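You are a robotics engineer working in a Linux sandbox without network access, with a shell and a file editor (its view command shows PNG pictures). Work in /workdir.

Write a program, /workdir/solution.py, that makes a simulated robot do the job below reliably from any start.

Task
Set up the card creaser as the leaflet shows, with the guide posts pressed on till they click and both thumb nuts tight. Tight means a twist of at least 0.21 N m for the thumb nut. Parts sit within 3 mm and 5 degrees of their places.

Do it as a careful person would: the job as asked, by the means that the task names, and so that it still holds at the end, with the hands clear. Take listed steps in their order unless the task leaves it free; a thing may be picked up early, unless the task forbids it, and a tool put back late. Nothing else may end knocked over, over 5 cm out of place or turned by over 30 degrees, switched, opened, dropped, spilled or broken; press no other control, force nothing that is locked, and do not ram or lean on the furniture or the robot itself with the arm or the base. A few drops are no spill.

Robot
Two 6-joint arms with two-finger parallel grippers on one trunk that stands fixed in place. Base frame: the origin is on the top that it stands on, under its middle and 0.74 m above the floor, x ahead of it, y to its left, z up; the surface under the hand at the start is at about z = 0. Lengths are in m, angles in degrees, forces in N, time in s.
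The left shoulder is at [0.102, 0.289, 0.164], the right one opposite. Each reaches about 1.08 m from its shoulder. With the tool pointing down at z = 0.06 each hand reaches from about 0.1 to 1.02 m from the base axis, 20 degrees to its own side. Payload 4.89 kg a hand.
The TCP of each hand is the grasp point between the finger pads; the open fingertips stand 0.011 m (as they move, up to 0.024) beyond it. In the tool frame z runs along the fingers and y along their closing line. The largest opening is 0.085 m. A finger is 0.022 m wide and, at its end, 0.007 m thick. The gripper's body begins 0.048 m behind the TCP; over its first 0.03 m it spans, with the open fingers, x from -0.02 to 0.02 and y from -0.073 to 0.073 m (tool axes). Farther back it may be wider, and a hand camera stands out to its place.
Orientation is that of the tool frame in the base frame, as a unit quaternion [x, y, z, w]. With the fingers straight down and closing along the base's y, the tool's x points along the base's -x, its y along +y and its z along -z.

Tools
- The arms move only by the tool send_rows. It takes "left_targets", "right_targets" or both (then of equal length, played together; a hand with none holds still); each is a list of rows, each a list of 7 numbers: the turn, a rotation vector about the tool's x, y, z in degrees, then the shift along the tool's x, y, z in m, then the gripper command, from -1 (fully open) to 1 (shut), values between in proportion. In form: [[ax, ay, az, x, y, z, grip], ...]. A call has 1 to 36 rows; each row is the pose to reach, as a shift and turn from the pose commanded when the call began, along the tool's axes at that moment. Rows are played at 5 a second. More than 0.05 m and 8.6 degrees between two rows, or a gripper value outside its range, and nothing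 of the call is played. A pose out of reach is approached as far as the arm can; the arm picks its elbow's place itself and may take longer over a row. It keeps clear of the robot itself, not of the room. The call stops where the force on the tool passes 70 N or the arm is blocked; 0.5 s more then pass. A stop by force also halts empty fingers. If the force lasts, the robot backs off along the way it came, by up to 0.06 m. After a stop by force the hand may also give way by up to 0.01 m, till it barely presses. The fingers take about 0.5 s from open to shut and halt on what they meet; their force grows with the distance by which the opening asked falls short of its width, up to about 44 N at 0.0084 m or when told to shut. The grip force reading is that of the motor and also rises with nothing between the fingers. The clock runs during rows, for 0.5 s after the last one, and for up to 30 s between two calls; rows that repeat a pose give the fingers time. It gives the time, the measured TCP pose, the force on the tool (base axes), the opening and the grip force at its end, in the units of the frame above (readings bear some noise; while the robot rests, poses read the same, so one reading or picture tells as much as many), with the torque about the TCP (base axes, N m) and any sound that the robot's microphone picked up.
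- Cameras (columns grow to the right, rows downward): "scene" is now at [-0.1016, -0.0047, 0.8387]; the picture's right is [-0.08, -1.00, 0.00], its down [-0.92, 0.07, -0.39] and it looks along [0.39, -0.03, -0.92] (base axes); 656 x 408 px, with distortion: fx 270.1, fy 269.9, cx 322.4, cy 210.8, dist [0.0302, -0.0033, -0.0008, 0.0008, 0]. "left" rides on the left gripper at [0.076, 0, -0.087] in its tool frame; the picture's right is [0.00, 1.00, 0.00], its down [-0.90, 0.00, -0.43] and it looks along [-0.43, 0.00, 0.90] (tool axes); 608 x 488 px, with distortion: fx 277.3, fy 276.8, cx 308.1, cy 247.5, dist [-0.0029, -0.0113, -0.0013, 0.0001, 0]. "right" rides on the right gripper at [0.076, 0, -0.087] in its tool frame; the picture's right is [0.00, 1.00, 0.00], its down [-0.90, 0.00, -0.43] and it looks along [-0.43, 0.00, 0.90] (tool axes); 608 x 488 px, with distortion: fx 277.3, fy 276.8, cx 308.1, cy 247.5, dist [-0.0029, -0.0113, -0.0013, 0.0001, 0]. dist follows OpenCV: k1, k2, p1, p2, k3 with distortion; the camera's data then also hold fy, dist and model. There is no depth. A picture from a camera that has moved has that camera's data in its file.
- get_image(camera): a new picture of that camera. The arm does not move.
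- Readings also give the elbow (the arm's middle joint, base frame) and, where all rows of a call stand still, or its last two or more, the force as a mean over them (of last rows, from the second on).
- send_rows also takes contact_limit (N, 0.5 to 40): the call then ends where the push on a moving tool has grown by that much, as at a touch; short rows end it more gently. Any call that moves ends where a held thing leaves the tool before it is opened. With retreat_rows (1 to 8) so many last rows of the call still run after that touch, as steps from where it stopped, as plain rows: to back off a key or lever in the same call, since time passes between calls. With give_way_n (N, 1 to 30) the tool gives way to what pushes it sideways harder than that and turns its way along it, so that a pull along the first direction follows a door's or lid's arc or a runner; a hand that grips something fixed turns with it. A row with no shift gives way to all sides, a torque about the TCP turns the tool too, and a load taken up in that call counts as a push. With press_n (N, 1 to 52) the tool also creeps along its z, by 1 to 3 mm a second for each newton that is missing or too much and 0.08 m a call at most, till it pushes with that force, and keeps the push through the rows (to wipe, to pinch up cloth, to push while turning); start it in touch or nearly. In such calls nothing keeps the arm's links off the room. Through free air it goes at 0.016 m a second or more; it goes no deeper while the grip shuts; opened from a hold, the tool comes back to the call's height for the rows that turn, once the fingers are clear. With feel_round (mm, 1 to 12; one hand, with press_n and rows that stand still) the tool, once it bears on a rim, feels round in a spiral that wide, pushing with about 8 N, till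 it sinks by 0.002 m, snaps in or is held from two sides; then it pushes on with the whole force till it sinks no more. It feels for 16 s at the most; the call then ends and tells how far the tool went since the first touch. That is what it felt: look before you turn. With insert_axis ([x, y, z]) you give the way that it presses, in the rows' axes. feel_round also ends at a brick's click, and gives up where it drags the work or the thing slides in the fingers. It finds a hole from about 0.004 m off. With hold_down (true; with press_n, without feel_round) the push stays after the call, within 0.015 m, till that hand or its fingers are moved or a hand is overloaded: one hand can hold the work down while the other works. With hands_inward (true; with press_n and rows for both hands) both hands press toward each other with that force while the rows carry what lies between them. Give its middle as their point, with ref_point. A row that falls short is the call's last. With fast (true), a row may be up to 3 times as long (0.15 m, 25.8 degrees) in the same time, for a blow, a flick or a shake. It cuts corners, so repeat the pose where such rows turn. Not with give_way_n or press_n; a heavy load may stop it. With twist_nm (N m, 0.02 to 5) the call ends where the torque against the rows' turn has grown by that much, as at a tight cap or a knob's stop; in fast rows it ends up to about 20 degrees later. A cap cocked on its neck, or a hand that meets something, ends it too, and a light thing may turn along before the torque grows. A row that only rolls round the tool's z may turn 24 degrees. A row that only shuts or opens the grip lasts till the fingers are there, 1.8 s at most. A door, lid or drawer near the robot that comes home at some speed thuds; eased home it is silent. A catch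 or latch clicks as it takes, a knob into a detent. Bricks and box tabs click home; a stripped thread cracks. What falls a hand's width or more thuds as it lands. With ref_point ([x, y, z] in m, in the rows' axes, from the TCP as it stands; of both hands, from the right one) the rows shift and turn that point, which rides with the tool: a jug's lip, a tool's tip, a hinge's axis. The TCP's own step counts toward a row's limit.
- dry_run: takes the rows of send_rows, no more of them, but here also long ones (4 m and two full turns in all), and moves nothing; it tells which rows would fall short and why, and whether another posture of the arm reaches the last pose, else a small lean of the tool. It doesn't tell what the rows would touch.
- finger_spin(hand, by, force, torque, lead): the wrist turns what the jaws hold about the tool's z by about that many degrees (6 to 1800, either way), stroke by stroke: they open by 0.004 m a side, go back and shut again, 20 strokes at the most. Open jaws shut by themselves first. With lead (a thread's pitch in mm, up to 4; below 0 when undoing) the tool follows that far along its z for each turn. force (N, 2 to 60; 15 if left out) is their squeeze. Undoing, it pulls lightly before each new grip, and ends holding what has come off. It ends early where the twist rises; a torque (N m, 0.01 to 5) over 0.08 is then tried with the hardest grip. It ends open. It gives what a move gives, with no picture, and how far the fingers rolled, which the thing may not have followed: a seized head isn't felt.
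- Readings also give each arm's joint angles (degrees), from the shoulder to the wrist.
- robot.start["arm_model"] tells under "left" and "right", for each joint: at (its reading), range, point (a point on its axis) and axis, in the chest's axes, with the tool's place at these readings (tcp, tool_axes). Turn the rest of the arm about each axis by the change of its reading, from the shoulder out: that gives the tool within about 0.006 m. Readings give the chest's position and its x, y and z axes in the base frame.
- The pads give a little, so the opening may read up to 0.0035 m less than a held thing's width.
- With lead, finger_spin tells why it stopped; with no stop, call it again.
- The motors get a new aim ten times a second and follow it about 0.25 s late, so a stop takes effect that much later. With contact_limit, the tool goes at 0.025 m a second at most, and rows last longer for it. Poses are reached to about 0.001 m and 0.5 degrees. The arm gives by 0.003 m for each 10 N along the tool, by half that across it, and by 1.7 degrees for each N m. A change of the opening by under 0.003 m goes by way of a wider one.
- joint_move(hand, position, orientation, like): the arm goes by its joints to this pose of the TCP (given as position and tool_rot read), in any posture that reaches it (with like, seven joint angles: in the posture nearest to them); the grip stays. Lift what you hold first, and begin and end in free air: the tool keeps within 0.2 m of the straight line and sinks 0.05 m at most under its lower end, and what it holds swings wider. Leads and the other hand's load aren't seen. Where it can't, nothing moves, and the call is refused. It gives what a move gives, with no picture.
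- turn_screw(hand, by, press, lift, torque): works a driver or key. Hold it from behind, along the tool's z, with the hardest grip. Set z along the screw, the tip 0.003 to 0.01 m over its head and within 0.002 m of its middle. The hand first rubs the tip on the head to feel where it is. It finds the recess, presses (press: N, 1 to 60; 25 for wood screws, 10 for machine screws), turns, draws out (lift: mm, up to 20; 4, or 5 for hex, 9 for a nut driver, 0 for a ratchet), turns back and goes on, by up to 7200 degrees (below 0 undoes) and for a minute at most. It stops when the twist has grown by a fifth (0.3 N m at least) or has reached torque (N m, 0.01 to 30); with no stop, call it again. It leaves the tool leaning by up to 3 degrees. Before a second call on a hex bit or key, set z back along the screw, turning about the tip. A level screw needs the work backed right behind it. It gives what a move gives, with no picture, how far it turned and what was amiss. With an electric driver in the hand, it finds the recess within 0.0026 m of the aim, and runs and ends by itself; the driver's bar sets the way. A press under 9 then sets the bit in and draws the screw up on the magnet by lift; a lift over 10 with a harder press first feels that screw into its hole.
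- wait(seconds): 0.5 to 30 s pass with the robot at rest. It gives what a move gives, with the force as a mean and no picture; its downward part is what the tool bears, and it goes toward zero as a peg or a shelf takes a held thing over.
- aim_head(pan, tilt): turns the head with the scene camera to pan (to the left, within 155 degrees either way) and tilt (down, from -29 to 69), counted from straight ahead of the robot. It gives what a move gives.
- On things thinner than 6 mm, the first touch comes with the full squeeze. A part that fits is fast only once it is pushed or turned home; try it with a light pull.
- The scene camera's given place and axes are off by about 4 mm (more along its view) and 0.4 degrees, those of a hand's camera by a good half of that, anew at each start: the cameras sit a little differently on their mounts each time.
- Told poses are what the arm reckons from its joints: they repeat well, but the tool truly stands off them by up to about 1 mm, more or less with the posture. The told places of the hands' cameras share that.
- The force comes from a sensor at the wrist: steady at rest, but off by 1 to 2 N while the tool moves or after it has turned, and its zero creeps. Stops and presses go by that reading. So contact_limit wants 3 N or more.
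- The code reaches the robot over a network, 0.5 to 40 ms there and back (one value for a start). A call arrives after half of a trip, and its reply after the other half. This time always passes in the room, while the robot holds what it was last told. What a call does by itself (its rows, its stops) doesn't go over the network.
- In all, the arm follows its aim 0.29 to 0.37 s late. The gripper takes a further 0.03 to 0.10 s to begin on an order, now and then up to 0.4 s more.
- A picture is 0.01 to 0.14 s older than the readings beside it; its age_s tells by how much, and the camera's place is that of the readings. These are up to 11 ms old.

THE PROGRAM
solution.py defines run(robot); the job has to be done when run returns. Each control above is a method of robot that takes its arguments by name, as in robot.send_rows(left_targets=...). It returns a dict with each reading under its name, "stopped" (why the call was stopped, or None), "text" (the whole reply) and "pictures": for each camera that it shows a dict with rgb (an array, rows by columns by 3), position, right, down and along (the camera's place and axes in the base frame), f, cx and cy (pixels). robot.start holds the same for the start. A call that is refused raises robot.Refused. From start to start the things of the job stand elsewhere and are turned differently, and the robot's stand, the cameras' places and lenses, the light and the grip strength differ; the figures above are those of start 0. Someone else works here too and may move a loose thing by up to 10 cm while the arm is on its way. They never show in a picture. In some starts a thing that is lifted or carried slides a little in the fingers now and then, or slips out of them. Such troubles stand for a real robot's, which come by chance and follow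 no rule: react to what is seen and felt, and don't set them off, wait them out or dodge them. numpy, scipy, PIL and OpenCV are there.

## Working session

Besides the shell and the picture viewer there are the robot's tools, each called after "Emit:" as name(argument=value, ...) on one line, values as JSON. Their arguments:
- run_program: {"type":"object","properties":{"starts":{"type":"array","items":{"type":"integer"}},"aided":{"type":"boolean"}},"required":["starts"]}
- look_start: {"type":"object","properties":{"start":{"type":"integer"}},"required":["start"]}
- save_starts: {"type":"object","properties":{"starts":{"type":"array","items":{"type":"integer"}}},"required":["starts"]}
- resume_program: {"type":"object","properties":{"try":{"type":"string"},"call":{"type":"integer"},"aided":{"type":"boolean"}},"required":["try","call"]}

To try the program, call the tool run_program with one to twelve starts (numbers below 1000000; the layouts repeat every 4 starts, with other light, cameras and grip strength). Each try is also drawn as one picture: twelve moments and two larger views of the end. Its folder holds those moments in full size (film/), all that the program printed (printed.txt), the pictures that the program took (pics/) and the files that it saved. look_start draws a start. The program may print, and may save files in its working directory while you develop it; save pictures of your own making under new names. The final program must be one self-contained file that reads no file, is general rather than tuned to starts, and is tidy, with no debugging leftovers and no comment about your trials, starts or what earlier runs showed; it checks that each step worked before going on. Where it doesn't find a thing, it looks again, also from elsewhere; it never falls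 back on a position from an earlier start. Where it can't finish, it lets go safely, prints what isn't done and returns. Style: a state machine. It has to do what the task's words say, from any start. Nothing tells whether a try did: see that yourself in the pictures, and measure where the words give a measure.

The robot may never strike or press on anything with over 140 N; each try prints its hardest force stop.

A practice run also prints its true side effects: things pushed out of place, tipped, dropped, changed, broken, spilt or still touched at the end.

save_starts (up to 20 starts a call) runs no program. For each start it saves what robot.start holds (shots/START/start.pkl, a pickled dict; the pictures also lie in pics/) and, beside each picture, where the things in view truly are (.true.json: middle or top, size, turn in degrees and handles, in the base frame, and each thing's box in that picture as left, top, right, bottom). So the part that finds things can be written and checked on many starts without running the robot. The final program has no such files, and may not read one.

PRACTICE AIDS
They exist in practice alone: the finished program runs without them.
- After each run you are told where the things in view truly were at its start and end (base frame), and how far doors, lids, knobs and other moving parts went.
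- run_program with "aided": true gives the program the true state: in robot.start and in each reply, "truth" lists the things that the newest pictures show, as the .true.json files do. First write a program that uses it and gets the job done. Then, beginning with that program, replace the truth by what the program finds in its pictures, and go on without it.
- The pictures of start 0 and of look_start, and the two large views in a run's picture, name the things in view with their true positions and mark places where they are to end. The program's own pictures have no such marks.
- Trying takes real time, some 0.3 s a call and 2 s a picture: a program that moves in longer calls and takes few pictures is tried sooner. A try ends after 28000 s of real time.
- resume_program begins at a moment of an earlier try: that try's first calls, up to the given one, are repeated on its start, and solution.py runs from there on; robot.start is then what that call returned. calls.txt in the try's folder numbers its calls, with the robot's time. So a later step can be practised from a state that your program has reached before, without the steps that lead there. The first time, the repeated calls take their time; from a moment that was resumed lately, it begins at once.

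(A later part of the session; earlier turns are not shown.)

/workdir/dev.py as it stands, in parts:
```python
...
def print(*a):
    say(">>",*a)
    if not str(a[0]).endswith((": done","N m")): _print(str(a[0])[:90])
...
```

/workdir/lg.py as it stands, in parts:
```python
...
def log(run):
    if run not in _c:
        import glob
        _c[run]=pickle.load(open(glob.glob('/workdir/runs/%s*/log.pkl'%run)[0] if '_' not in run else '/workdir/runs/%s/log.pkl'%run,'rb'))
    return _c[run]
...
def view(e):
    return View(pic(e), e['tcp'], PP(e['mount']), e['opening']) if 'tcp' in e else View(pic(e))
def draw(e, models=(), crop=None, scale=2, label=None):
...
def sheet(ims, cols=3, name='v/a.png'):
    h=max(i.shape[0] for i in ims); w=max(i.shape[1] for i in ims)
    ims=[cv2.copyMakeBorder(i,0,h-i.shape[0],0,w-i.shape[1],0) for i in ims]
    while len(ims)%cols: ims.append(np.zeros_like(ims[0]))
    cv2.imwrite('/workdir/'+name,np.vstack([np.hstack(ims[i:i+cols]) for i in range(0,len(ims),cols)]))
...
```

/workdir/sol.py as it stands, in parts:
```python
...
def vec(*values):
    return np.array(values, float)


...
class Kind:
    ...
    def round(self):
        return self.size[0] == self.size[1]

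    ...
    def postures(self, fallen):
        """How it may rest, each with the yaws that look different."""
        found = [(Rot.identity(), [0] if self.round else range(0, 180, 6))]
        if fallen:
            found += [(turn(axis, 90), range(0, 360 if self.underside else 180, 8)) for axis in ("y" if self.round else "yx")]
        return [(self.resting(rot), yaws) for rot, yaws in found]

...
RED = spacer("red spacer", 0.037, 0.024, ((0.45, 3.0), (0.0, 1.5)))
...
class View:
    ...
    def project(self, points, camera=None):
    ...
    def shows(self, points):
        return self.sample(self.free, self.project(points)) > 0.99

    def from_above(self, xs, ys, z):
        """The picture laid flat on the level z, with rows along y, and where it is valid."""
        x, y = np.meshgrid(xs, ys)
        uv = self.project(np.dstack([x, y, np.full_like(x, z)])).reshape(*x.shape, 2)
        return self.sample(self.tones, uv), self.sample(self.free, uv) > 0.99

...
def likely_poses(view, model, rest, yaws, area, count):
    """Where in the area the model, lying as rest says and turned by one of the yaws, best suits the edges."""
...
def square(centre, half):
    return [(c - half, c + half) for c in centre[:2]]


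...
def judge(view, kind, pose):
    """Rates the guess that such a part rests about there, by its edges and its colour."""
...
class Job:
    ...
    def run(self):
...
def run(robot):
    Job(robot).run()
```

Emit:
run_program(starts=[0,1,2,27,4,5], aided=true)

```text
start 0: the program ran to its end; ended at 353 s after 200 calls; force stops 0; side effects: none; picture: runs/017_start0/film.png
truly, at the start (base frame, m): red spacer middle [0.313, 0.21, 0.019], turned -97.0 degrees; ridged wheel middle [0.114, 0.239, 0.007], turned -68.0 degrees; blue spacer middle [0.338, 0.328, 0.034], turned -90.0 degrees; ridged wheel middle [0.276, 0.272, 0.007], turned -84.0 degrees; yellow spacer middle [0.361, 0.061, 0.009], turned -104.0 degrees; red spacer middle [0.084, -0.046, 0.019], turned -122.0 degrees; grooved wheel middle [0.068, -0.119, 0.007], turned -103.0 degrees; blue spacer middle [0.301, -0.308, 0.034], turned -114.0 degrees; grooved wheel middle [0.216, -0.203, 0.007], turned -121.0 degrees; yellow spacer middle [0.295, -0.111, 0.009], turned -122.0 degrees; card guide middle [0.44, 0.124, 0.023], turned -105.0 degrees; bridge bar middle [0.424, -0.14, 0.006], turned -115.0 degrees; guide post middle [0.199, 0.246, 0.024], turned -89.0 degrees; guide post middle [0.343, -0.232, 0.024], turned -93.0 degrees; thumb nut middle [0.12, -0.213, 0.009], turned -70.0 degrees; leaflet middle [0.646, -0.035, 0.133], turned -93.0 degrees
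truly, at the end (base frame, m): red spacer middle [0.313, 0.21, 0.019], turned -97.0 degrees; ridged wheel middle [0.114, 0.239, 0.007], turned -68.0 degrees; blue spacer middle [0.338, 0.328, 0.034], turned -90.0 degrees; ridged wheel middle [0.276, 0.272, 0.007], turned -84.0 degrees; yellow spacer middle [0.361, 0.061, 0.009], turned -104.0 degrees; red spacer middle [0.084, -0.046, 0.019], turned -122.0 degrees; grooved wheel middle [0.068, -0.119, 0.007], turned -103.0 degrees; blue spacer middle [0.301, -0.308, 0.034], turned -114.0 degrees; grooved wheel middle [0.216, -0.203, 0.007], turned -121.0 degrees; yellow spacer middle [0.295, -0.111, 0.009], turned -122.0 degrees; card guide middle [0.44, 0.124, 0.023], turned -105.0 degrees; bridge bar middle [0.424, -0.14, 0.006], turned -115.0 degrees; guide post middle [0.199, 0.246, 0.024], turned -89.0 degrees; thumb nut middle [0.19, 0.333, 0.009], turned -66.0 degrees; guide post middle [0.419, -0.023, 0.024], turned -22.0 degrees; thumb nut middle [0.12, -0.213, 0.009], turned -70.0 degrees
guide post on the black side: dropped for the test
guide post on the black side: it slipped out of the fingers
guide post on the black side: it didn't go on, trying again
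guide post on the black side: it didn't go on, trying again
guide post on the black side: there is no free spot to put it down
not done: guide post on the black side, guide post on the amber side, card guide, red spac

start 1: the program ran to its end; ended at 362 s after 226 calls; force stops 0; side effects: none; picture: runs/017_start1/film.png
truly, at the start (base frame, m): red spacer middle [0.068, 0.1, 0.019], turned -100.0 degrees; ridged wheel middle [0.104, 0.166, 0.007], turned -80.0 degrees; blue spacer middle [0.381, 0.35, 0.034], turned -64.0 degrees; ridged wheel middle [0.27, 0.277, 0.007], turned -93.0 degrees; yellow spacer middle [0.184, 0.181, 0.009], turned -125.0 degrees; red spacer middle [0.089, -0.028, 0.019], turned -100.0 degrees; grooved wheel middle [0.084, -0.103, 0.007], turned -63.0 degrees; blue spacer middle [0.258, -0.3, 0.034], turned -89.0 degrees; grooved wheel middle [0.352, -0.162, 0.007], turned -90.0 degrees; yellow spacer middle [0.214, -0.148, 0.009], turned -117.0 degrees; card guide middle [0.416, 0.189, 0.023], turned -69.0 degrees; bridge bar middle [0.363, -0.021, 0.006], turned -114.0 degrees; guide post middle [0.321, 0.373, 0.024], turned -60.0 degrees; guide post middle [0.265, -0.199, 0.024], turned -129.0 degrees; thumb nut middle [0.17, -0.295, 0.009], turned -69.0 degrees; leaflet middle [0.599, 0.123, 0.133], turned -77.0 degrees
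truly, at the end (base frame, m): red spacer middle [0.022, 0.106, 0.014], turned -97.0 degrees; ridged wheel middle [0.104, 0.166, 0.007], turned -80.0 degrees; blue spacer middle [0.381, 0.35, 0.034], turned -64.0 degrees; ridged wheel middle [0.27, 0.277, 0.007], turned -93.0 degrees; yellow spacer middle [0.184, 0.181, 0.009], turned -125.0 degrees; red spacer middle [0.245, 0.076, 0.033], turned -28.0 degrees; grooved wheel middle [0.084, -0.103, 0.007], turned -63.0 degrees; blue spacer middle [0.258, -0.3, 0.034], turned -89.0 degrees; grooved wheel middle [0.352, -0.162, 0.007], turned -90.0 degrees; yellow spacer middle [0.214, -0.148, 0.009], turned -117.0 degrees; card guide middle [0.189, 0.05, 0.037], turned -90.0 degrees; bridge bar middle [0.363, -0.021, 0.006], turned -114.0 degrees; guide post middle [0.301, 0.061, 0.038], turned -94.0 degrees; thumb nut middle [0.133, 0.293, 0.009], turned -106.0 degrees; guide post middle [0.301, 0.039, 0.038], turned 35.0 degrees; leaflet middle [0.599, 0.123, 0.133], turned -77.0 degrees
red spacer on the amber side: dropped for the test
red spacer on the amber side: it slipped out of the fingers
no red spacer is to be seen
not done: red spacer on the black side, grooved wheel on the black side, ridged wheel on t

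start 2: the program ran to its end; ended at 178 s after 103 calls; force stops 0; side effects: none; picture: runs/017_start2/film.png
truly, at the start (base frame, m): red spacer middle [0.085, 0.085, 0.019], turned -66.0 degrees; ridged wheel middle [0.176, 0.276, 0.007], turned -90.0 degrees; blue spacer middle [0.37, 0.298, 0.034], turned -90.0 degrees; ridged wheel middle [0.264, 0.291, 0.007], turned -92.0 degrees; yellow spacer middle [0.324, 0.198, 0.009], turned -91.0 degrees; red spacer middle [0.065, -0.058, 0.019], turned -115.0 degrees; grooved wheel middle [0.099, -0.135, 0.007], turned -116.0 degrees; blue spacer middle [0.362, -0.195, 0.034], turned -70.0 degrees; grooved wheel middle [0.32, -0.12, 0.007], turned -102.0 degrees; yellow spacer middle [0.239, -0.096, 0.009], turned -88.0 degrees; card guide middle [0.405, 0.119, 0.023], turned -71.0 degrees; bridge bar middle [0.403, -0.04, 0.006], turned -121.0 degrees; guide post middle [0.201, 0.224, 0.024], turned -78.0 degrees; guide post middle [0.294, -0.236, 0.024], turned -67.0 degrees; thumb nut middle [0.2, -0.24, 0.009], turned -95.0 degrees; leaflet middle [0.636, 0.163, 0.133], turned -93.0 degrees
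truly, at the end (base frame, m): red spacer middle [0.085, 0.085, 0.019], turned -66.0 degrees; ridged wheel middle [0.176, 0.276, 0.007], turned -90.0 degrees; blue spacer middle [0.37, 0.298, 0.034], turned -90.0 degrees; ridged wheel middle [0.264, 0.291, 0.007], turned -92.0 degrees; yellow spacer middle [0.324, 0.198, 0.009], turned -91.0 degrees; red spacer middle [0.065, -0.058, 0.019], turned -115.0 degrees; grooved wheel middle [0.099, -0.135, 0.007], turned -116.0 degrees; blue spacer middle [0.362, -0.195, 0.034], turned -70.0 degrees; grooved wheel middle [0.32, -0.12, 0.007], turned -102.0 degrees; yellow spacer middle [0.239, -0.096, 0.009], turned -88.0 degrees; card guide middle [0.405, 0.119, 0.023], turned -71.0 degrees; bridge bar middle [0.403, -0.04, 0.006], turned -121.0 degrees; guide post middle [0.289, 0.261, 0.01], turned -80.0 degrees; thumb nut middle [0.103, 0.274, 0.009], turned -59.0 degrees; guide post middle [0.301, 0.039, 0.038], turned -62.0 degrees; thumb nut middle [0.2, -0.24, 0.009], turned -95.0 degrees
guide post on the amber side: dropped for the test
guide post on the amber side: it slipped out of the fingers
guide post on the amber side: no hand can get at it
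guide post on the amber side: no hand can get at it
guide post on the amber side: no hand can get at it
guide post on the amber side: no hand can get at it
guide post on the amber side: no hand can get at it
not done: guide post on the amber side, card guide, red spacer on the amber side, red spac

start 27: the program ran to its end; ended at 1439 s after 779 calls; force stops 0; side effects: none; picture: runs/017_start27/film.png
truly, at the start (base frame, m): red spacer middle [0.127, 0.088, 0.019], turned -67.0 degrees; ridged wheel middle [0.084, 0.188, 0.007], turned -62.0 degrees; blue spacer middle [0.353, 0.39, 0.034], turned -88.0 degrees; ridged wheel middle [0.2, 0.272, 0.007], turned -118.0 degrees; yellow spacer middle [0.27, 0.175, 0.009], turned -79.0 degrees; red spacer middle [0.116, -0.048, 0.019], turned -86.0 degrees; grooved wheel middle [0.173, -0.207, 0.007], turned -108.0 degrees; blue spacer middle [0.399, -0.277, 0.034], turned -122.0 degrees; grooved wheel middle [0.267, -0.179, 0.007], turned -61.0 degrees; yellow spacer middle [0.283, -0.1, 0.009], turned -75.0 degrees; card guide middle [0.356, 0.157, 0.023], turned -70.0 degrees; bridge bar middle [0.424, -0.034, 0.006], turned -119.0 degrees; guide post middle [0.421, 0.246, 0.024], turned -120.0 degrees; guide post middle [0.35, -0.218, 0.024], turned -93.0 degrees; thumb nut middle [0.106, -0.203, 0.009], turned -104.0 degrees; leaflet middle [0.626, -0.049, 0.133], turned -92.0 degrees
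truly, at the end (base frame, m): ridged wheel middle [0.245, 0.075, 0.14], turned -67.0 degrees; blue spacer middle [0.245, 0.075, 0.099], turned 135.0 degrees; ridged wheel middle [0.245, 0.075, 0.058], turned 85.0 degrees; yellow spacer middle [0.245, 0.075, 0.156], turned -78.0 degrees; grooved wheel middle [0.245, 0.025, 0.14], turned -74.0 degrees; blue spacer middle [0.245, 0.025, 0.099], turned -122.0 degrees; grooved wheel middle [0.245, 0.025, 0.058], turned -82.0 degrees; yellow spacer middle [0.245, 0.025, 0.156], turned -75.0 degrees; card guide middle [0.189, 0.05, 0.037], turned -90.0 degrees; bridge bar middle [0.246, 0.05, 0.172], turned -90.0 degrees; thumb nut middle [0.245, 0.075, 0.186], turned -126.0 degrees; thumb nut middle [0.245, 0.025, 0.186], turned -8.0 degrees
grooved wheel on the black side: dropped for the test
grooved wheel on the black side: it slipped out of the fingers
blue spacer on the amber side: dropped for the test
blue spacer on the amber side: it slipped out of the fingers
ridged wheel on the amber side: dropped for the test
ridged wheel on the amber side: it slipped out of the fingers
bridge bar: dropped for the test
bridge bar: it slipped out of the fingers
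the card creaser is set up

start 4: the program ran to its end; ended at 985 s after 631 calls; force stops 1, the hardest at 70 N; side effects: none; picture: runs/017_start4/film.png
truly, at the start (base frame, m): red spacer middle [0.313, 0.21, 0.019], turned -97.0 degrees; ridged wheel middle [0.114, 0.239, 0.007], turned -68.0 degrees; blue spacer middle [0.338, 0.328, 0.034], turned -90.0 degrees; ridged wheel middle [0.276, 0.272, 0.007], turned -84.0 degrees; yellow spacer middle [0.361, 0.061, 0.009], turned -104.0 degrees; red spacer middle [0.084, -0.046, 0.019], turned -122.0 degrees; grooved wheel middle [0.068, -0.119, 0.007], turned -103.0 degrees; blue spacer middle [0.302, -0.308, 0.034], turned -114.0 degrees; grooved wheel middle [0.216, -0.203, 0.007], turned -121.0 degrees; yellow spacer middle [0.295, -0.111, 0.009], turned -122.0 degrees; card guide middle [0.44, 0.125, 0.023], turned -105.0 degrees; bridge bar middle [0.424, -0.14, 0.006], turned -115.0 degrees; guide post middle [0.199, 0.246, 0.024], turned -89.0 degrees; guide post middle [0.343, -0.232, 0.024], turned -93.0 degrees; thumb nut middle [0.12, -0.213, 0.009], turned -70.0 degrees; leaflet middle [0.646, -0.035, 0.133], turned -93.0 degrees
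truly, at the end (base frame, m): red spacer middle [0.245, 0.075, 0.033], turned -103.0 degrees; ridged wheel middle [0.245, 0.075, 0.14], turned 143.0 degrees; blue spacer middle [0.245, 0.075, 0.099], turned -80.0 degrees; ridged wheel middle [0.245, 0.075, 0.058], turned 150.0 degrees; grooved wheel middle [0.245, 0.025, 0.14], turned -103.0 degrees; blue spacer middle [0.245, 0.025, 0.099], turned -107.0 degrees; grooved wheel middle [0.245, 0.025, 0.058], turned -124.0 degrees; card guide middle [0.189, 0.05, 0.037], turned 90.0 degrees; bridge bar middle [0.245, 0.05, 0.172], turned -90.0 degrees; guide post middle [0.301, 0.061, 0.038], turned 131.0 degrees; thumb nut middle [0.237, 0.16, 0.009], turned -96.0 degrees; guide post middle [0.301, 0.039, 0.038], turned 77.0 degrees; thumb nut middle [0.12, -0.213, 0.009], turned -70.0 degrees
guide post on the amber side: dropped for the test
guide post on the amber side: it slipped out of the fingers
card guide: dropped for the test
card guide: it slipped out of the fingers
card guide: no hand can get at it
card guide: no hand can get at it
red spacer on the black side: it slipped out of the fingers
grooved wheel on the black side: the right hand didn't get where it was sent: stopped in r
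grooved wheel on the black side: it slipped out of the fingers
bridge bar: dropped for the test
bridge bar: it slipped out of the fingers
thumb nut on the amber side: dropped for the test
thumb nut on the amber side: it slipped out of the fingers
thumb nut on the amber side: the left hand didn't get where it was sent: stopped in row 3 
thumb nut on the amber side: it slipped out of the fingers
thumb nut on the amber side: there is no free spot to put it down
not done: thumb nut on the amber side, thumb nut on the black side

start 5: the program ran to its end; ended at 573 s after 390 calls; force stops 0; side effects: none; picture: runs/017_start5/film.png
truly, at the start (base frame, m): red spacer middle [0.068, 0.1, 0.019], turned -100.0 degrees; ridged wheel middle [0.104, 0.166, 0.007], turned -80.0 degrees; blue spacer middle [0.381, 0.35, 0.034], turned -64.0 degrees; ridged wheel middle [0.27, 0.277, 0.007], turned -93.0 degrees; yellow spacer middle [0.184, 0.181, 0.009], turned -125.0 degrees; red spacer middle [0.089, -0.028, 0.019], turned -100.0 degrees; grooved wheel middle [0.084, -0.103, 0.007], turned -63.0 degrees; blue spacer middle [0.258, -0.3, 0.034], turned -89.0 degrees; grooved wheel middle [0.352, -0.162, 0.007], turned -90.0 degrees; yellow spacer middle [0.214, -0.148, 0.009], turned -117.0 degrees; card guide middle [0.416, 0.189, 0.023], turned -69.0 degrees; bridge bar middle [0.363, -0.021, 0.006], turned -114.0 degrees; guide post middle [0.321, 0.373, 0.024], turned -60.0 degrees; guide post middle [0.265, -0.199, 0.024], turned -129.0 degrees; thumb nut middle [0.17, -0.295, 0.009], turned -69.0 degrees; leaflet middle [0.599, 0.123, 0.133], turned -77.0 degrees
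truly, at the end (base frame, m): ridged wheel middle [0.104, 0.166, 0.007], turned -80.0 degrees; blue spacer middle [0.245, 0.075, 0.099], turned -73.0 degrees; ridged wheel middle [0.245, 0.075, 0.058], turned 129.0 degrees; yellow spacer middle [0.184, 0.181, 0.009], turned -125.0 degrees; red spacer middle [0.245, 0.025, 0.033], turned 160.0 degrees; grooved wheel middle [0.084, -0.103, 0.007], turned -63.0 degrees; blue spacer middle [0.243, -0.058, 0.021], turned -18.0 degrees; grooved wheel middle [0.245, 0.025, 0.058], turned -91.0 degrees; yellow spacer middle [0.214, -0.148, 0.009], turned -117.0 degrees; card guide middle [0.189, 0.049, 0.037], turned -90.0 degrees; bridge bar middle [0.363, -0.021, 0.006], turned -114.0 degrees; guide post middle [0.301, 0.06, 0.038], turned -95.0 degrees; guide post middle [0.301, 0.039, 0.038], turned 41.0 degrees; thumb nut middle [0.17, -0.295, 0.009], turned -69.0 degrees; leaflet middle [0.599, 0.123, 0.133], turned -77.0 degrees
red spacer on the amber side: dropped for the test
red spacer on the amber side: it slipped out of the fingers
blue spacer on the amber side: dropped for the test
blue spacer on the amber side: it slipped out of the fingers
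blue spacer on the black side: dropped for the test
blue spacer on the black side: it slipped out of the fingers
blue spacer on the black side: no hand can get at it
blue spacer on the black side: no hand can get at it
blue spacer on the black side: no hand can get at it
blue spacer on the black side: no hand can get at it
not done: blue spacer on the black side, grooved wheel on the black side, ridged wheel on
```

```bash
cd /workdir; sed -n '/DROPPED/,$p' runs/017_start0/log.txt | uniq | cut -c1-190 | grep -v "dry:" | head -90
```

```text
>> DROPPED guide post on the black side [ 0.3195 -0.0769  0.2616]
>> guide post on the black side: dropped for the test
== lost guide post on the black side 2
>> guide post on the black side: it slipped out of the fingers
== search_near guide post on the black side 2
  #60 108.1 r 3  [0.335, -0.1047, 0.2498] yaw 85.1 tilt 0.3 F [-0.4, 0.3, -0.3] Tz 0.0 w 0.0852 
  #62 pic 12
== choose guide post on the black side 2
== approach guide post on the black side 3
  part [ 0.3443 -0.0875  0.01  ] tilt 90 0.87
  #64 114.5 r 13  [0.3404, -0.0856, 0.1149] yaw 151.0 tilt 0.2 F [-0.8, 1.1, -0.6] Tz 0.01 w 0.0355 
== aim guide post on the black side 3
  part [ 0.3443 -0.0875  0.01  ] tilt 90 0.87
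  #66 pic 13
== pick guide post on the black side 3
  part [ 0.3416 -0.0866  0.01  ] tilt 90 0.68
  #68 117.4 r 1  [0.3455, -0.0883, 0.1148] yaw 151.4 tilt 0.2 F [-0.9, 1.3, -0.8] Tz 0.01 w 0.0355 
  #69 121.6 r 18 {'contact_limit': 5} [0.3453, -0.0881, 0.0273] yaw 151.5 tilt 0.2 F [-0.3, 0.1, 0.5] Tz 0.0 w 0.0355 
  #71 pic 14
  JUDGE [-0.4696 -0.5051  0.    ] [0.5 1. ]
  #72 124.1 r 3  [0.3453, -0.0881, 0.0275] yaw 151.5 tilt 0.2 F [-0.02, 0.29, 0.59] Tz -0.01 w 0.0199 
== carry guide post on the black side 3
== set_down guide post on the black side 3
      true slide [3.6 0.1 0.1] 90
  #74 128.4 r 17  [0.4212, -0.0244, 0.0475] yaw 106.4 tilt 0.2 F [0.3, -0.8, 0.1] Tz -0.01 w 0.0197 
      true slide [3.1 0.3 0.1] 90
  #75 130.8 r 9 {'contact_limit': 4} [0.4215, -0.0238, 0.0275] yaw 106.4 tilt 0.2 F [-0.4, -0.3, 0.9] Tz 0.0 w 0.0197 ['stopped in row 9 (right hand): TOUCH']
      true slide [3.1 0.3 0.1] 90
  #76 131.9 r 2 {'contact_limit': 4} [0.4215, -0.0238, 0.0275] yaw 106.4 tilt 0.2 F [0.0, 0.0, 0.6] Tz -0.01 w 0.0197 ['stopped in row 2 (right hand): TOUCH']
  #77 133.7 r 3  [0.4215, -0.0238, 0.0274] yaw 106.4 tilt 0.2 F [-0.02, -0.06, -0.15] Tz 0.0 w 0.0281 
  #78 134.8 r 2  [0.4214, -0.0243, 0.115] yaw 106.4 tilt 0.4 F [0.5, 0.3, -0.5] Tz -0.01 w 0.0281 
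== choose guide post on the black side 3
== approach guide post on the black side 4
  part [ 0.42 -0.02  0.01] tilt 90 1.00
  #80 142.4 r 35  [0.425, -0.0395, 0.1151] yaw -73.6 tilt 45.2 F [1.0, -6.2, 0.6] Tz -0.11 w 0.036 
== aim guide post on the black side 4
  part [ 0.42 -0.02  0.01] tilt 90 1.00
  #82 pic 15
== approach guide post on the black side 5
  part [ 0.4219 -0.0235  0.01  ] tilt 90 0.89
  #84 148.8 r 18  [0.4167, -0.0043, 0.1141] yaw -73.8 tilt 45.3 F [1.6, -6.4, 1.6] Tz -0.01 w 0.036 
== aim guide post on the black side 5
  part [ 0.4219 -0.0235  0.01  ] tilt 90 0.89
  #86 pic 16
== pick guide post on the black side 5
  part [ 0.4235 -0.0279  0.01  ] tilt 90 0.51
  #88 151.8 r 1  [0.4187, -0.0084, 0.1156] yaw -74.9 tilt 44.9 F [1.4, -5.9, 1.5] Tz -0.01 w 0.036 
  #89 156.0 r 18 {'contact_limit': 5} [0.4183, -0.0083, 0.0253] yaw -74.8 tilt 45.0 F [0.0, 0.2, 0.0] Tz 0.0 w 0.036 
  #91 pic 17
  JUDGE [-1.2704  2.848   0.    ] [0.8 1. ]
  #92 157.9 r 1 {'contact_limit': 5} [0.4174, -0.0063, 0.0255] yaw -74.8 tilt 45.0 F [-0.5, -0.2, 0.2] Tz 0.05 w 0.036 
  #93 159.4 r 3  [0.4173, -0.0063, 0.0255] yaw -74.8 tilt 45.0 F [-0.06, -0.07, 0.25] Tz -0.02 w 0.0199 
== carry guide post on the black side 5
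== set_down guide post on the black side 5
      true slide [ 1.9 -0.4 -2.2] 179
  #95 165.7 r 28  [0.4126, -0.0338, 0.0639] yaw -119.7 tilt 45.1 F [-0.2, -0.4, -0.4] Tz -0.04 w 0.0199 
      true slide [ 1.9 -0.5 -1.9] 179
  #96 168.1 r 9 {'contact_limit': 4} [0.4125, -0.0331, 0.0411] yaw -119.9 tilt 45.2 F [0.0, -0.8, 2.8] Tz 0.03 w 0.0199 
  #97 169.8 r 3  [0.4124, -0.0327, 0.0396] yaw -119.7 tilt 45.0 F [0.14, -0.28, -0.19] Tz 0.03 w 0.0276 
  #98 170.8 r 2  [0.4124, -0.0332, 0.115] yaw -119.9 tilt 45.0 F [0.5, -0.6, -1.1] Tz 0.06 w 0.0276 
== choose guide post on the black side 5
== approach guide post on the black side 6
  part [ 0.42  -0.02   0.024] tilt 0 1.00
  #100 173.9 r 12  [0.4192, -0.0203, 0.1151] yaw -119.8 tilt 0.3 F [1.1, -0.7, 0.0] Tz 0.03 w 0.0355 
== aim guide post on the black side 6
  part [ 0.42  -0.02   0.024] tilt 0 1.00
  #102 pic 18
== search_near guide post on the black side 6
  #103 177.3 r 3  [0.4203, -0.0202, 0.2456] yaw -119.7 tilt 0.4 F [0.3, -1.1, -0.5] Tz 0.02 w 0.0355 
  #105 179.1 r 4  [0.3956, -0.0634, 0.2492] yaw -119.8 tilt 0.1 F [0.6, -1.0, 0.1] Tz 0.01 w 0.0852 
  #107 pic 19
== choose guide post on the black side 6
== approach guide post on the black side 7
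  part [ 0.4209 -0.0195  0.024 ] tilt 180 0.91
  #109 190.0 r 34  [0.4163, -0.0348, 0.1151] yaw 75.1 tilt 44.9 F [-0.5, 6.8, -1.2] Tz -0.24 w 0.0355 
== aim guide post on the black side 7
  part [ 0.4209 -0.0195  0.024 ] tilt 180 0.91
  #111 pic 20
== approach guide post on the black side 8
  part [ 0.4212 -0.0185  0.024 ] tilt 0 0.77
  #113 195.0 r 12  [0.4211, -0.0185, 0.1146] yaw 75.0 tilt 0.1 F [-0.9, 5.1, -1.3] Tz 0.06 w 0.0355 
== aim guide post on the black side 8
  part [ 0.4212 -0.0185  0.024 ] tilt 0 0.77
  #115 pic 21
== pick guide post on the black side 8
  part [ 0.4197 -0.024   0.024 ] tilt 0 0.67
  #117 197.9 r 1  [0.4196, -0.0235, 0.1148] yaw 75.0 tilt 0.1 F [-0.9, 5.5, -1.4] Tz 0.04 w 0.0355 
  #118 201.3 r 14 {'contact_limit': 5} [0.4189, -0.024, 0.0455] yaw 75.0 tilt 0.0 F [-0.1, -0.1, 0.6] Tz 0.01 w 0.0355 
  #120 pic 22
  JUDGE [0.2651 1.5843 0.    ] [0.58 1.  ]
```

```bash
cd /workdir && sed -n '/== carry red spacer on the black side/,/== carry grooved wheel on the black side 3/p' runs/017_start4/log.txt | uniq | cut -c1-250 | grep -v "dry:" | awk '/== check red/{skip=1} /== choose grooved/{skip=0} !skip' | head -80
```

```text
== carry red spacer on the black side 1
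  #276 481.6 r 16  [0.2443, 0.0239, 0.2613] yaw 89.9 tilt 0.4 F [1.9, 1.5, 0.6] Tz 0.0 w 0.0272 
  #278 pic 46
  HELD red spacer [-0.3575  0.     46.9019] (array([-0.0362,  0.1026,  0.    ]), 'swing 0.0', array([0.67, 0.74]))
== fit_part red spacer on the black side 1
  #279 483.6 r 1  [0.2442, 0.0241, 0.2614] yaw 90.0 tilt 0.4 F [1.9, 1.4, 0.4] Tz 0.0 w 0.0272 
  #280 486.1 r 9 {'contact_limit': 5} [0.2443, 0.0241, 0.2181] yaw 90.0 tilt 0.4 F [-0.3, 0.1, -0.2] Tz 0.01 w 0.0272 
      true slide [ 0.  -0.7 85.3] 0
  #281 490.7 r 19 {'contact_limit': 4} [0.2445, 0.0245, 0.1469] yaw 90.0 tilt 0.3 F [-0.2, 0.8, -0.1] Tz -0.2 w 0.016 ['stopped in row 19 (right hand): TOUCH']
      true slide [-0.1 -0.6 85.3] 0
  #282 491.7 r 1 {'contact_limit': 4} [0.2446, 0.0244, 0.1469] yaw 90.0 tilt 0.3 F [-0.5, -1.0, 2.6] Tz 0.1 w 0.016 ['stopped in row 1 (right hand): TOUCH']
== lost red spacer on the black side 1
>> red spacer on the black side: it slipped out of the fingers
== choose grooved wheel on the black side 0
== approach grooved wheel on the black side 1
  part [ 0.2163 -0.2038  0.007 ] tilt 0 0.92
  #289 499.1 r 11  [0.2155, -0.2037, 0.116] yaw 90.0 tilt 0.5 F [-0.2, 0.5, -0.1] Tz -0.01 w 0.066 
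== aim grooved wheel on the black side 1
  part [ 0.2163 -0.2038  0.007 ] tilt 0 0.92
  #291 pic 48
== pick grooved wheel on the black side 1
  part [ 0.2156 -0.2026  0.007 ] tilt 0 0.89
  #293 501.5 r 1  [0.2159, -0.2027, 0.1148] yaw 90.0 tilt 0.4 F [0.3, -0.2, 0.1] Tz 0.0 w 0.066 
  #294 505.9 r 19 {'contact_limit': 5} [0.2156, -0.2027, 0.0221] yaw 90.0 tilt 0.2 F [0.0, 0.2, 0.2] Tz 0.01 w 0.066 
  #296 pic 49
  JUDGE [ 0.1524 -0.6401  0.    ] [0.82 1.  ]
  #297 507.9 r 1 {'contact_limit': 5} [0.2155, -0.2027, 0.0221] yaw 90.0 tilt 0.2 F [0.1, 0.1, -0.1] Tz 0.0 w 0.066 
  #298 509.3 r 3  [0.2154, -0.2028, 0.0222] yaw 90.0 tilt 0.2 F [-0.11, 0.1, -0.03] Tz -0.01 w 0.0492 
== carry grooved wheel on the black side 1
      true slide [  5.5 -12.5 193.4] 0
  #300 511.3 r 13  [0.215, -0.203, 0.2159] yaw 90.0 tilt 0.6 F [-0.2, -0.2, -0.3] Tz 0.0 w 0.0 ['stopped in row 7 (right hand): the held thing left the tool; the commanded pose is now the measured one']
>> grooved wheel on the black side: the right hand didn't get where it was sent: stopped in row 7 (right hand): the held thing left the tool; the commanded pose is now the measured one
== lost grooved wheel on the black side 2
>> grooved wheel on the black side: it slipped out of the fingers
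== search_near grooved wheel on the black side 2
  #301 512.1 r 1  [0.2151, -0.2031, 0.2453] yaw 90.0 tilt 0.6 F [0.3, 0.0, -1.1] Tz -0.04 w 0.0 
  #303 514.2 r 4  [0.2148, -0.1534, 0.2509] yaw 90.0 tilt 0.6 F [0.3, -0.7, -0.8] Tz 0.0 w 0.0848 
  #305 pic 50
== choose grooved wheel on the black side 2
== approach grooved wheel on the black side 3
  part [ 0.2286 -0.2065  0.007 ] tilt 0 0.95
  #307 518.3 r 6  [0.2288, -0.2068, 0.1153] yaw 90.0 tilt 0.1 F [-0.2, -0.2, -0.6] Tz 0.0 w 0.066 
== aim grooved wheel on the black side 3
  part [ 0.2286 -0.2065  0.007 ] tilt 0 0.95
  #309 pic 51
== pick grooved wheel on the black side 3
  part [ 0.2289 -0.2068  0.007 ] tilt 0 0.91
  #311 520.8 r 1  [0.2287, -0.2067, 0.1152] yaw 90.0 tilt 0.2 F [-0.1, 0.0, -0.5] Tz 0.0 w 0.066 
  #312 525.2 r 19 {'contact_limit': 5} [0.2296, -0.2062, 0.0228] yaw 90.0 tilt 0.2 F [0.8, -0.1, 0.3] Tz 0.01 w 0.066 
  #314 pic 52
  JUDGE [ 0.1729 -0.5292  0.    ] [0.8 1. ]
  #315 527.8 r 3  [0.2294, -0.2063, 0.0228] yaw 90.0 tilt 0.2 F [0.46, 0.11, 0.08] Tz 0.0 w 0.0496 
== carry grooved wheel on the black side 3
```

```bash
cd /workdir && grep -n -B3 -A3 "70 N\|passed\|force on the tool" runs/017_start4/log.txt | cut -c1-260 | head -20; sed -n '/DROPPED thumb/,$p' runs/017_start4/log.txt | uniq | cut -c1-200 | grep -v "dry:\|pic\b" | head -70
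```

```text
373-== lost red spacer on the black side 1
374->> red spacer on the black side: it slipped out of the fingers
375-== check red spacer on the black side 1
376:  #283 492.7 r 3  [0.2446, 0.0244, 0.1473] yaw 90.0 tilt 0.2 F [-0.7, -0.2, 0.3] Tz 0.16 w 0.016 ['stopped in row 3 (right hand): the force on the tool passed its limit at 70 N (the readings are from after the stop); the commande']
377-  #285 495.1 r 8  [0.2444, -0.026, 0.1477] yaw 90.0 tilt 0.2 F [-0.1, 0.1, 0.1] Tz 0.01 w 0.0852 
378-  #287 pic 47
379-  CHECK True [0.68 1.  ]
>> DROPPED thumb nut on the amber side [0.216  0.2089 0.2455]
>> thumb nut on the amber side: dropped for the test
== lost thumb nut on the amber side 2
>> thumb nut on the amber side: it slipped out of the fingers
== search_near thumb nut on the amber side 2
  #591 924.9 r 4  [0.2501, 0.2871, 0.2497] yaw 19.1 tilt 0.3 F [3.0, 4.8, 1.3] Tz -0.01 w 0.0852 
== choose thumb nut on the amber side 2
== approach thumb nut on the amber side 3
  part [0.2397 0.1758 0.0085] tilt 180 0.96
  #595 931.1 r 19  [0.424, -0.4108, 0.3803] yaw -20.2 tilt 0.3 F [4.8, 7.7, 2.2] Tz -0.02 w 0.0852 
  #596 935.6 l 19  [0.4257, 0.4093, 0.38] yaw 19.9 tilt 0.0 F [0.6, 5.0, 1.0] Tz 0.1 w 0.0852 
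  #598 942.3 l 28  [0.2472, 0.1885, 0.115] yaw -120.3 tilt 45.5 F [1.3, -0.1, -1.5] Tz -0.18 w 0.0464 
== aim thumb nut on the amber side 3
  part [0.2397 0.1758 0.0085] tilt 180 0.96
== pick thumb nut on the amber side 3
  part [0.2402 0.1768 0.0085] tilt 180 0.42
  #602 944.6 l 1  [0.2484, 0.1897, 0.1152] yaw -120.1 tilt 45.3 F [1.3, 0.0, -1.4] Tz -0.17 w 0.0464 
  #603 948.9 l 18 {'contact_limit': 5} [0.2485, 0.1901, 0.0259] yaw -120.1 tilt 45.3 F [0.1, -0.3, -0.1] Tz -0.04 w 0.0464 
  JUDGE [0.4404 0.7936 0.    ] [0.56 0.38]
  #606 950.8 l 1 {'contact_limit': 5} [0.2485, 0.1909, 0.0247] yaw -120.1 tilt 45.3 F [-0.1, 0.2, 0.1] Tz 0.03 w 0.0464 
  #607 952.3 l 3  [0.2488, 0.1914, 0.0261] yaw -120.2 tilt 45.0 F [-0.48, 0.91, 3.39] Tz 0.0 w 0.028 
== carry thumb nut on the amber side 3
== set_down thumb nut on the amber side 3
      true slide [12.3  5.5 35.6] 180
  #609 953.6 l 36  [0.248, 0.1903, 0.06] yaw -119.9 tilt 44.7 F [-0.1, 0.2, -0.6] Tz 0.06 w 0.0 ['stopped in row 3 (left hand): the held thing left the tool; the commanded pose is now the measured one
>> thumb nut on the amber side: the left hand didn't get where it was sent: stopped in row 3 (left hand): the held thing left the tool; the commanded pose is now the measured one
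== lost thumb nut on the amber side 4
>> thumb nut on the amber side: it slipped out of the fingers
== search_near thumb nut on the amber side 4
  #610 955.3 l 5  [0.2475, 0.19, 0.2444] yaw -119.7 tilt 44.1 F [-0.4, -0.2, -1.0] Tz 0.03 w 0.0 
  #612 958.2 l 8  [0.22, 0.1405, 0.2495] yaw -120.1 tilt 0.3 F [-1.8, -0.2, 0.1] Tz 0.05 w 0.0852 
== choose thumb nut on the amber side 4
== approach thumb nut on the amber side 5
  part [0.2363 0.1611 0.0085] tilt 0 0.98
  #616 962.2 l 6  [0.2368, 0.1617, 0.1152] yaw -105.0 tilt 0.3 F [-2.1, -0.9, 0.8] Tz 0.07 w 0.0464 
== aim thumb nut on the amber side 5
  part [0.2363 0.1611 0.0085] tilt 0 0.98
== pick thumb nut on the amber side 5
  part [0.2369 0.1614 0.0085] tilt 180 0.85
  #620 964.5 l 1  [0.2367, 0.1617, 0.1148] yaw -105.0 tilt 0.3 F [-2.3, -0.7, 0.8] Tz 0.07 w 0.0464 
  #621 968.7 l 18 {'contact_limit': 5} [0.237, 0.1612, 0.0271] yaw -105.0 tilt 0.3 F [1.2, 0.3, -0.3] Tz 0.0 w 0.0464 
  JUDGE [ 0.4001 -0.5387  0.    ] [0.7 1. ]
  #624 970.7 l 1 {'contact_limit': 5} [0.2371, 0.1612, 0.0272] yaw -105.0 tilt 0.3 F [-0.1, -0.3, 0.1] Tz 0.0 w 0.0464 
  #625 972.1 l 3  [0.237, 0.1612, 0.0272] yaw -105.0 tilt 0.1 F [-0.25, -0.29, 0.22] Tz -0.02 w 0.0296 
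== carry thumb nut on the amber side 5
== set_down thumb nut on the amber side 5
>> thumb nut on the amber side: there is no free spot to put it down
== give_up thumb nut on the amber side 5
      true slide [-1.1  0.3  0.2] 180
  #627 973.5 l 2  [0.237, 0.1612, 0.1146] yaw -104.9 tilt 0.3 F [-0.2, 0.0, -1.1] Tz -0.01 w 0.0296 
      true slide [-0.7  0.5 -0.3] 180
  #628 978.1 l 18 {'contact_limit': 5} [0.2367, 0.1609, 0.0271] yaw -104.9 tilt 0.3 F [0.4, 0.2, 0.5] Tz -0.01 w 0.0296 ['stopped in row 18 (left hand): TOUCH']
  #629 979.6 l 3  [0.2378, 0.161, 0.027] yaw -104.9 tilt 0.3 F [-0.11, -0.16, 0.61] Tz -0.01 w 0.0376 
== finish thumb nut on the amber side 5
>> not done: thumb nut on the amber side, thumb nut on the black side
  #631 984.6 l 22  [0.4263, 0.4095, 0.3798] yaw 19.7 tilt 0.2 F [-0.2, 4.2, 1.1] Tz 0.11 w 0.0376 
```

```bash
cd /workdir && cat > fal.py <<'E'
from lg import *
import sys
def crop(run,i,at,w=45,s=4,models=()):
    e=log(run)[i]; v=view(e); c=v.project(np.array(at))[0]; c=np.clip(c,w,[608-w,488-w])
    return draw(e,models,(c[0]-w,c[1]-w,c[0]+w,c[1]+w),s,'%s %d %s'%(run[4:],i,e['state']))
if __name__=='__main__':
    L=log('017_start4'); n=len(L)
    ims=[crop('017_start0',13,(0.342,-0.087,0.01)),crop('017_start0',16,(0.42,-0.024,0.01)),crop('017_start0',18,(0.42,-0.02,0.03)),crop('017_start0',19,(0.42,-0.02,0.03)),
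     crop('017_start4',n-6,(0.24,0.176,0.01)),crop('017_start4',n-5,(0.24,0.176,0.01)),crop('017_start4',n-3,(0.237,0.161,0.01)),crop('017_start4',n-2,(0.237,0.161,0.01))]
    def last(run,at):
        L=log(run); c=[i for i,e in enumerate(L) if e['state'].startswith('search') and view(e).shows(np.array([at]))[0]]
        i=min(c,key=lambda i:np.linalg.norm(view(L[i]).camera.at-at)); return crop(run,i,at,60,3)
    ims+=[last('017_start1',(0.022,0.106,0.014)),last('017_start2',(0.289,0.261,0.01)),last('017_start5',(0.243,-0.058,0.021))]
    sheet(ims,4)
E
python3 fal.py
```

```text
(no output)
```

View /workdir/v/a.png

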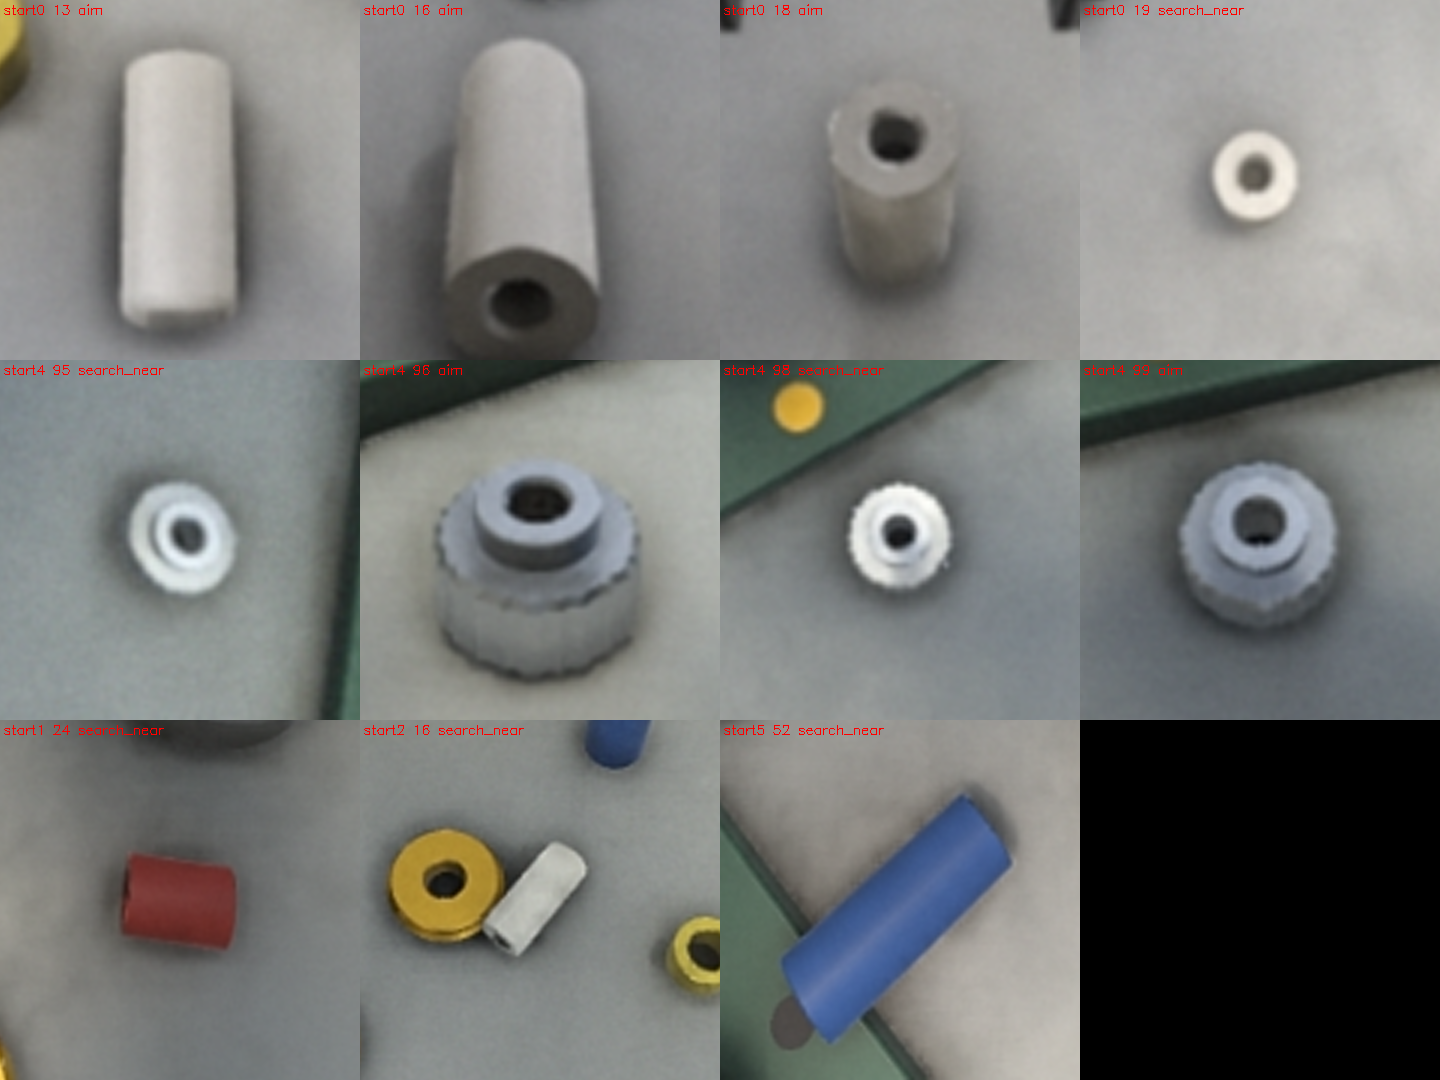

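```bash
cd /workdir && sed -n '/DROPPED/,$p' runs/017_start1/log.txt | uniq | cut -c1-170 | grep  "==\|pic \|map red\|>>" | head -70; cat > t1.py <<'E'
from lg import *
L=log('017_start1')
at=vec(0.022,0.106,0.014)
for i,e in enumerate(L):
    if e['state'].startswith('search'):
        v=view(e)
        if v.shows(at[None])[0]:
            ps=[p for rest,yaws in RED.postures(True) for p in likely_poses(v,RED.model,rest,yaws,square(at,0.03),40)]
            J=sorted([judge(v,RED,p) for p in ps],key=lambda s:-s.score)[:2]
            print(i,np.round(v.camera.at,2),[(s.centre,round(s.score,2),round(s.pose.tilt)) for s in J])
E
python3 t1.py
```

```text
>> DROPPED red spacer on the amber side [0.0683 0.101  0.09  ]
>> red spacer on the amber side: dropped for the test
== lost red spacer on the amber side 2
>> red spacer on the amber side: it slipped out of the fingers
== search_near red spacer on the amber side 2
  #147 pic 24
== choose red spacer on the amber side 2
== approach red spacer on the amber side 3
== aim red spacer on the amber side 3
  #162 pic 25
== pick red spacer on the amber side 3
  #167 pic 26
== carry red spacer on the amber side 3
  #173 pic 27
== fit_part red spacer on the amber side 3
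== check red spacer on the amber side 3
  #182 pic 28
>> red spacer on the amber side: done
== choose red spacer on the black side 0
== search_table red spacer on the black side 1
  #186 pic 29
  #190 pic 30
  #194 pic 31
  #201 pic 32
  #208 pic 33
  #212 pic 34
  #216 pic 35
  #223 pic 36
>> no red spacer is to be seen
== give_up red spacer on the black side 1
== finish red spacer on the black side 1
>> not done: red spacer on the black side, grooved wheel on the black side, ridged wheel on the amber side, blue spacer on the amber side, blue spacer on the black side, 
24 [0.07 0.13 0.34] [(array([0.0224, 0.1068, 0.014 ]), 0.77, 90), (array([0.0366, 0.1055, 0.0185]), 0.43, 0)]
35 [0.18 0.13 0.34] [(array([0.0213, 0.1069, 0.014 ]), 0.76, 90), (array([0.0226, 0.1087, 0.0185]), 0.45, 0)]
36 [0.17 0.24 0.34] [(array([0.0217, 0.1061, 0.014 ]), 0.7, 90), (array([0.0218, 0.1161, 0.0185]), 0.26, 0)]
```

```bash
cd /workdir && sed -n '/DROPPED card/,/card guide: done/p' runs/017_start4/log.txt | uniq | cut -c1-170 | grep  "== [alsc]\|pic \|part\|>>" | head -40 | tr '\n' ';' | cut -c1-2200; cat > t2.py <<'E'
from fal import *
L=log('017_start4')
ims=[]
for i,e in enumerate(L):
    if e['state']=='aim' and e['step']=='card guide':
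        t=[t for t in e['truth'] if t['name']=='card guide'][0]; print(i,t['centre'],t['tilt']); ims.append(crop('017_start4',i,t['centre'],60,3))
e=L[6]; v=view(e); P=PP(L[9]['plate']); 
for e in (L[5],L[6]):
    v=view(e); xs=P.at[0]+np.arange(-0.09,0.09,0.0005); ys=P.at[1]+np.arange(-0.09,0.09,0.0005)
    f,_=v.from_above(xs,ys,0.026); im=cv2.cvtColor(np.uint8(np.clip(f[...,0],0,255)),cv2.COLOR_GRAY2BGR)
    for x,y in ((0.056,0.0106),(0.056,-0.0106),(-0.056,0.016),(-0.056,-0.016)): cv2.circle(im,(int(180+x*2000),int(180+y*2000)),8,(0,0,255),1)
    ims.append(im)
sheet(ims,4)
E
python3 t2.py
```

```text
>> DROPPED card guide [0.2302 0.0641 0.2658];>> card guide: dropped for the test;== lost card guide 2;>> card guide: it slipped out of the fingers;== search_near card guide 2;  #136 pic 23;  #140 pic 24;  #144 pic 25;== search_table card guide 2;  #148 pic 26;  #152 pic 27;  #156 pic 28;  #163 pic 29;  #170 pic 30;  #174 pic 31;  #178 pic 32;== choose card guide 2;== approach card guide 3;  part [ 0.1139 -0.1319  0.012 ] tilt 90 0.67;>> card guide: no hand can get at it;== choose card guide 4;== approach card guide 5;  part [ 0.098 -0.162  0.012] tilt 90 0.61;== aim card guide 5;  part [ 0.098 -0.162  0.012] tilt 90 0.61;  #187 pic 33;== approach card guide 6;  part [ 0.0998 -0.1609  0.012 ] tilt 90 0.54;>> card guide: no hand can get at it;== choose card guide 7;== approach card guide 8;  part [ 0.1155 -0.1313  0.012 ] tilt 90 0.71;== aim card guide 8;  part [ 0.1155 -0.1313  0.012 ] tilt 90 0.71;  #194 pic 34;  part [ 0.1152 -0.1319  0.012 ] tilt 90 0.78;  #199 pic 35;== carry card guide 8;== set_down card guide 8;== choose card guide 8;
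21 [0.44, 0.125, 0.023] 0
33 [0.115, -0.132, 0.012] 90
34 [0.115, -0.132, 0.012] 90
36 [0.177, -0.111, 0.023] 0
```

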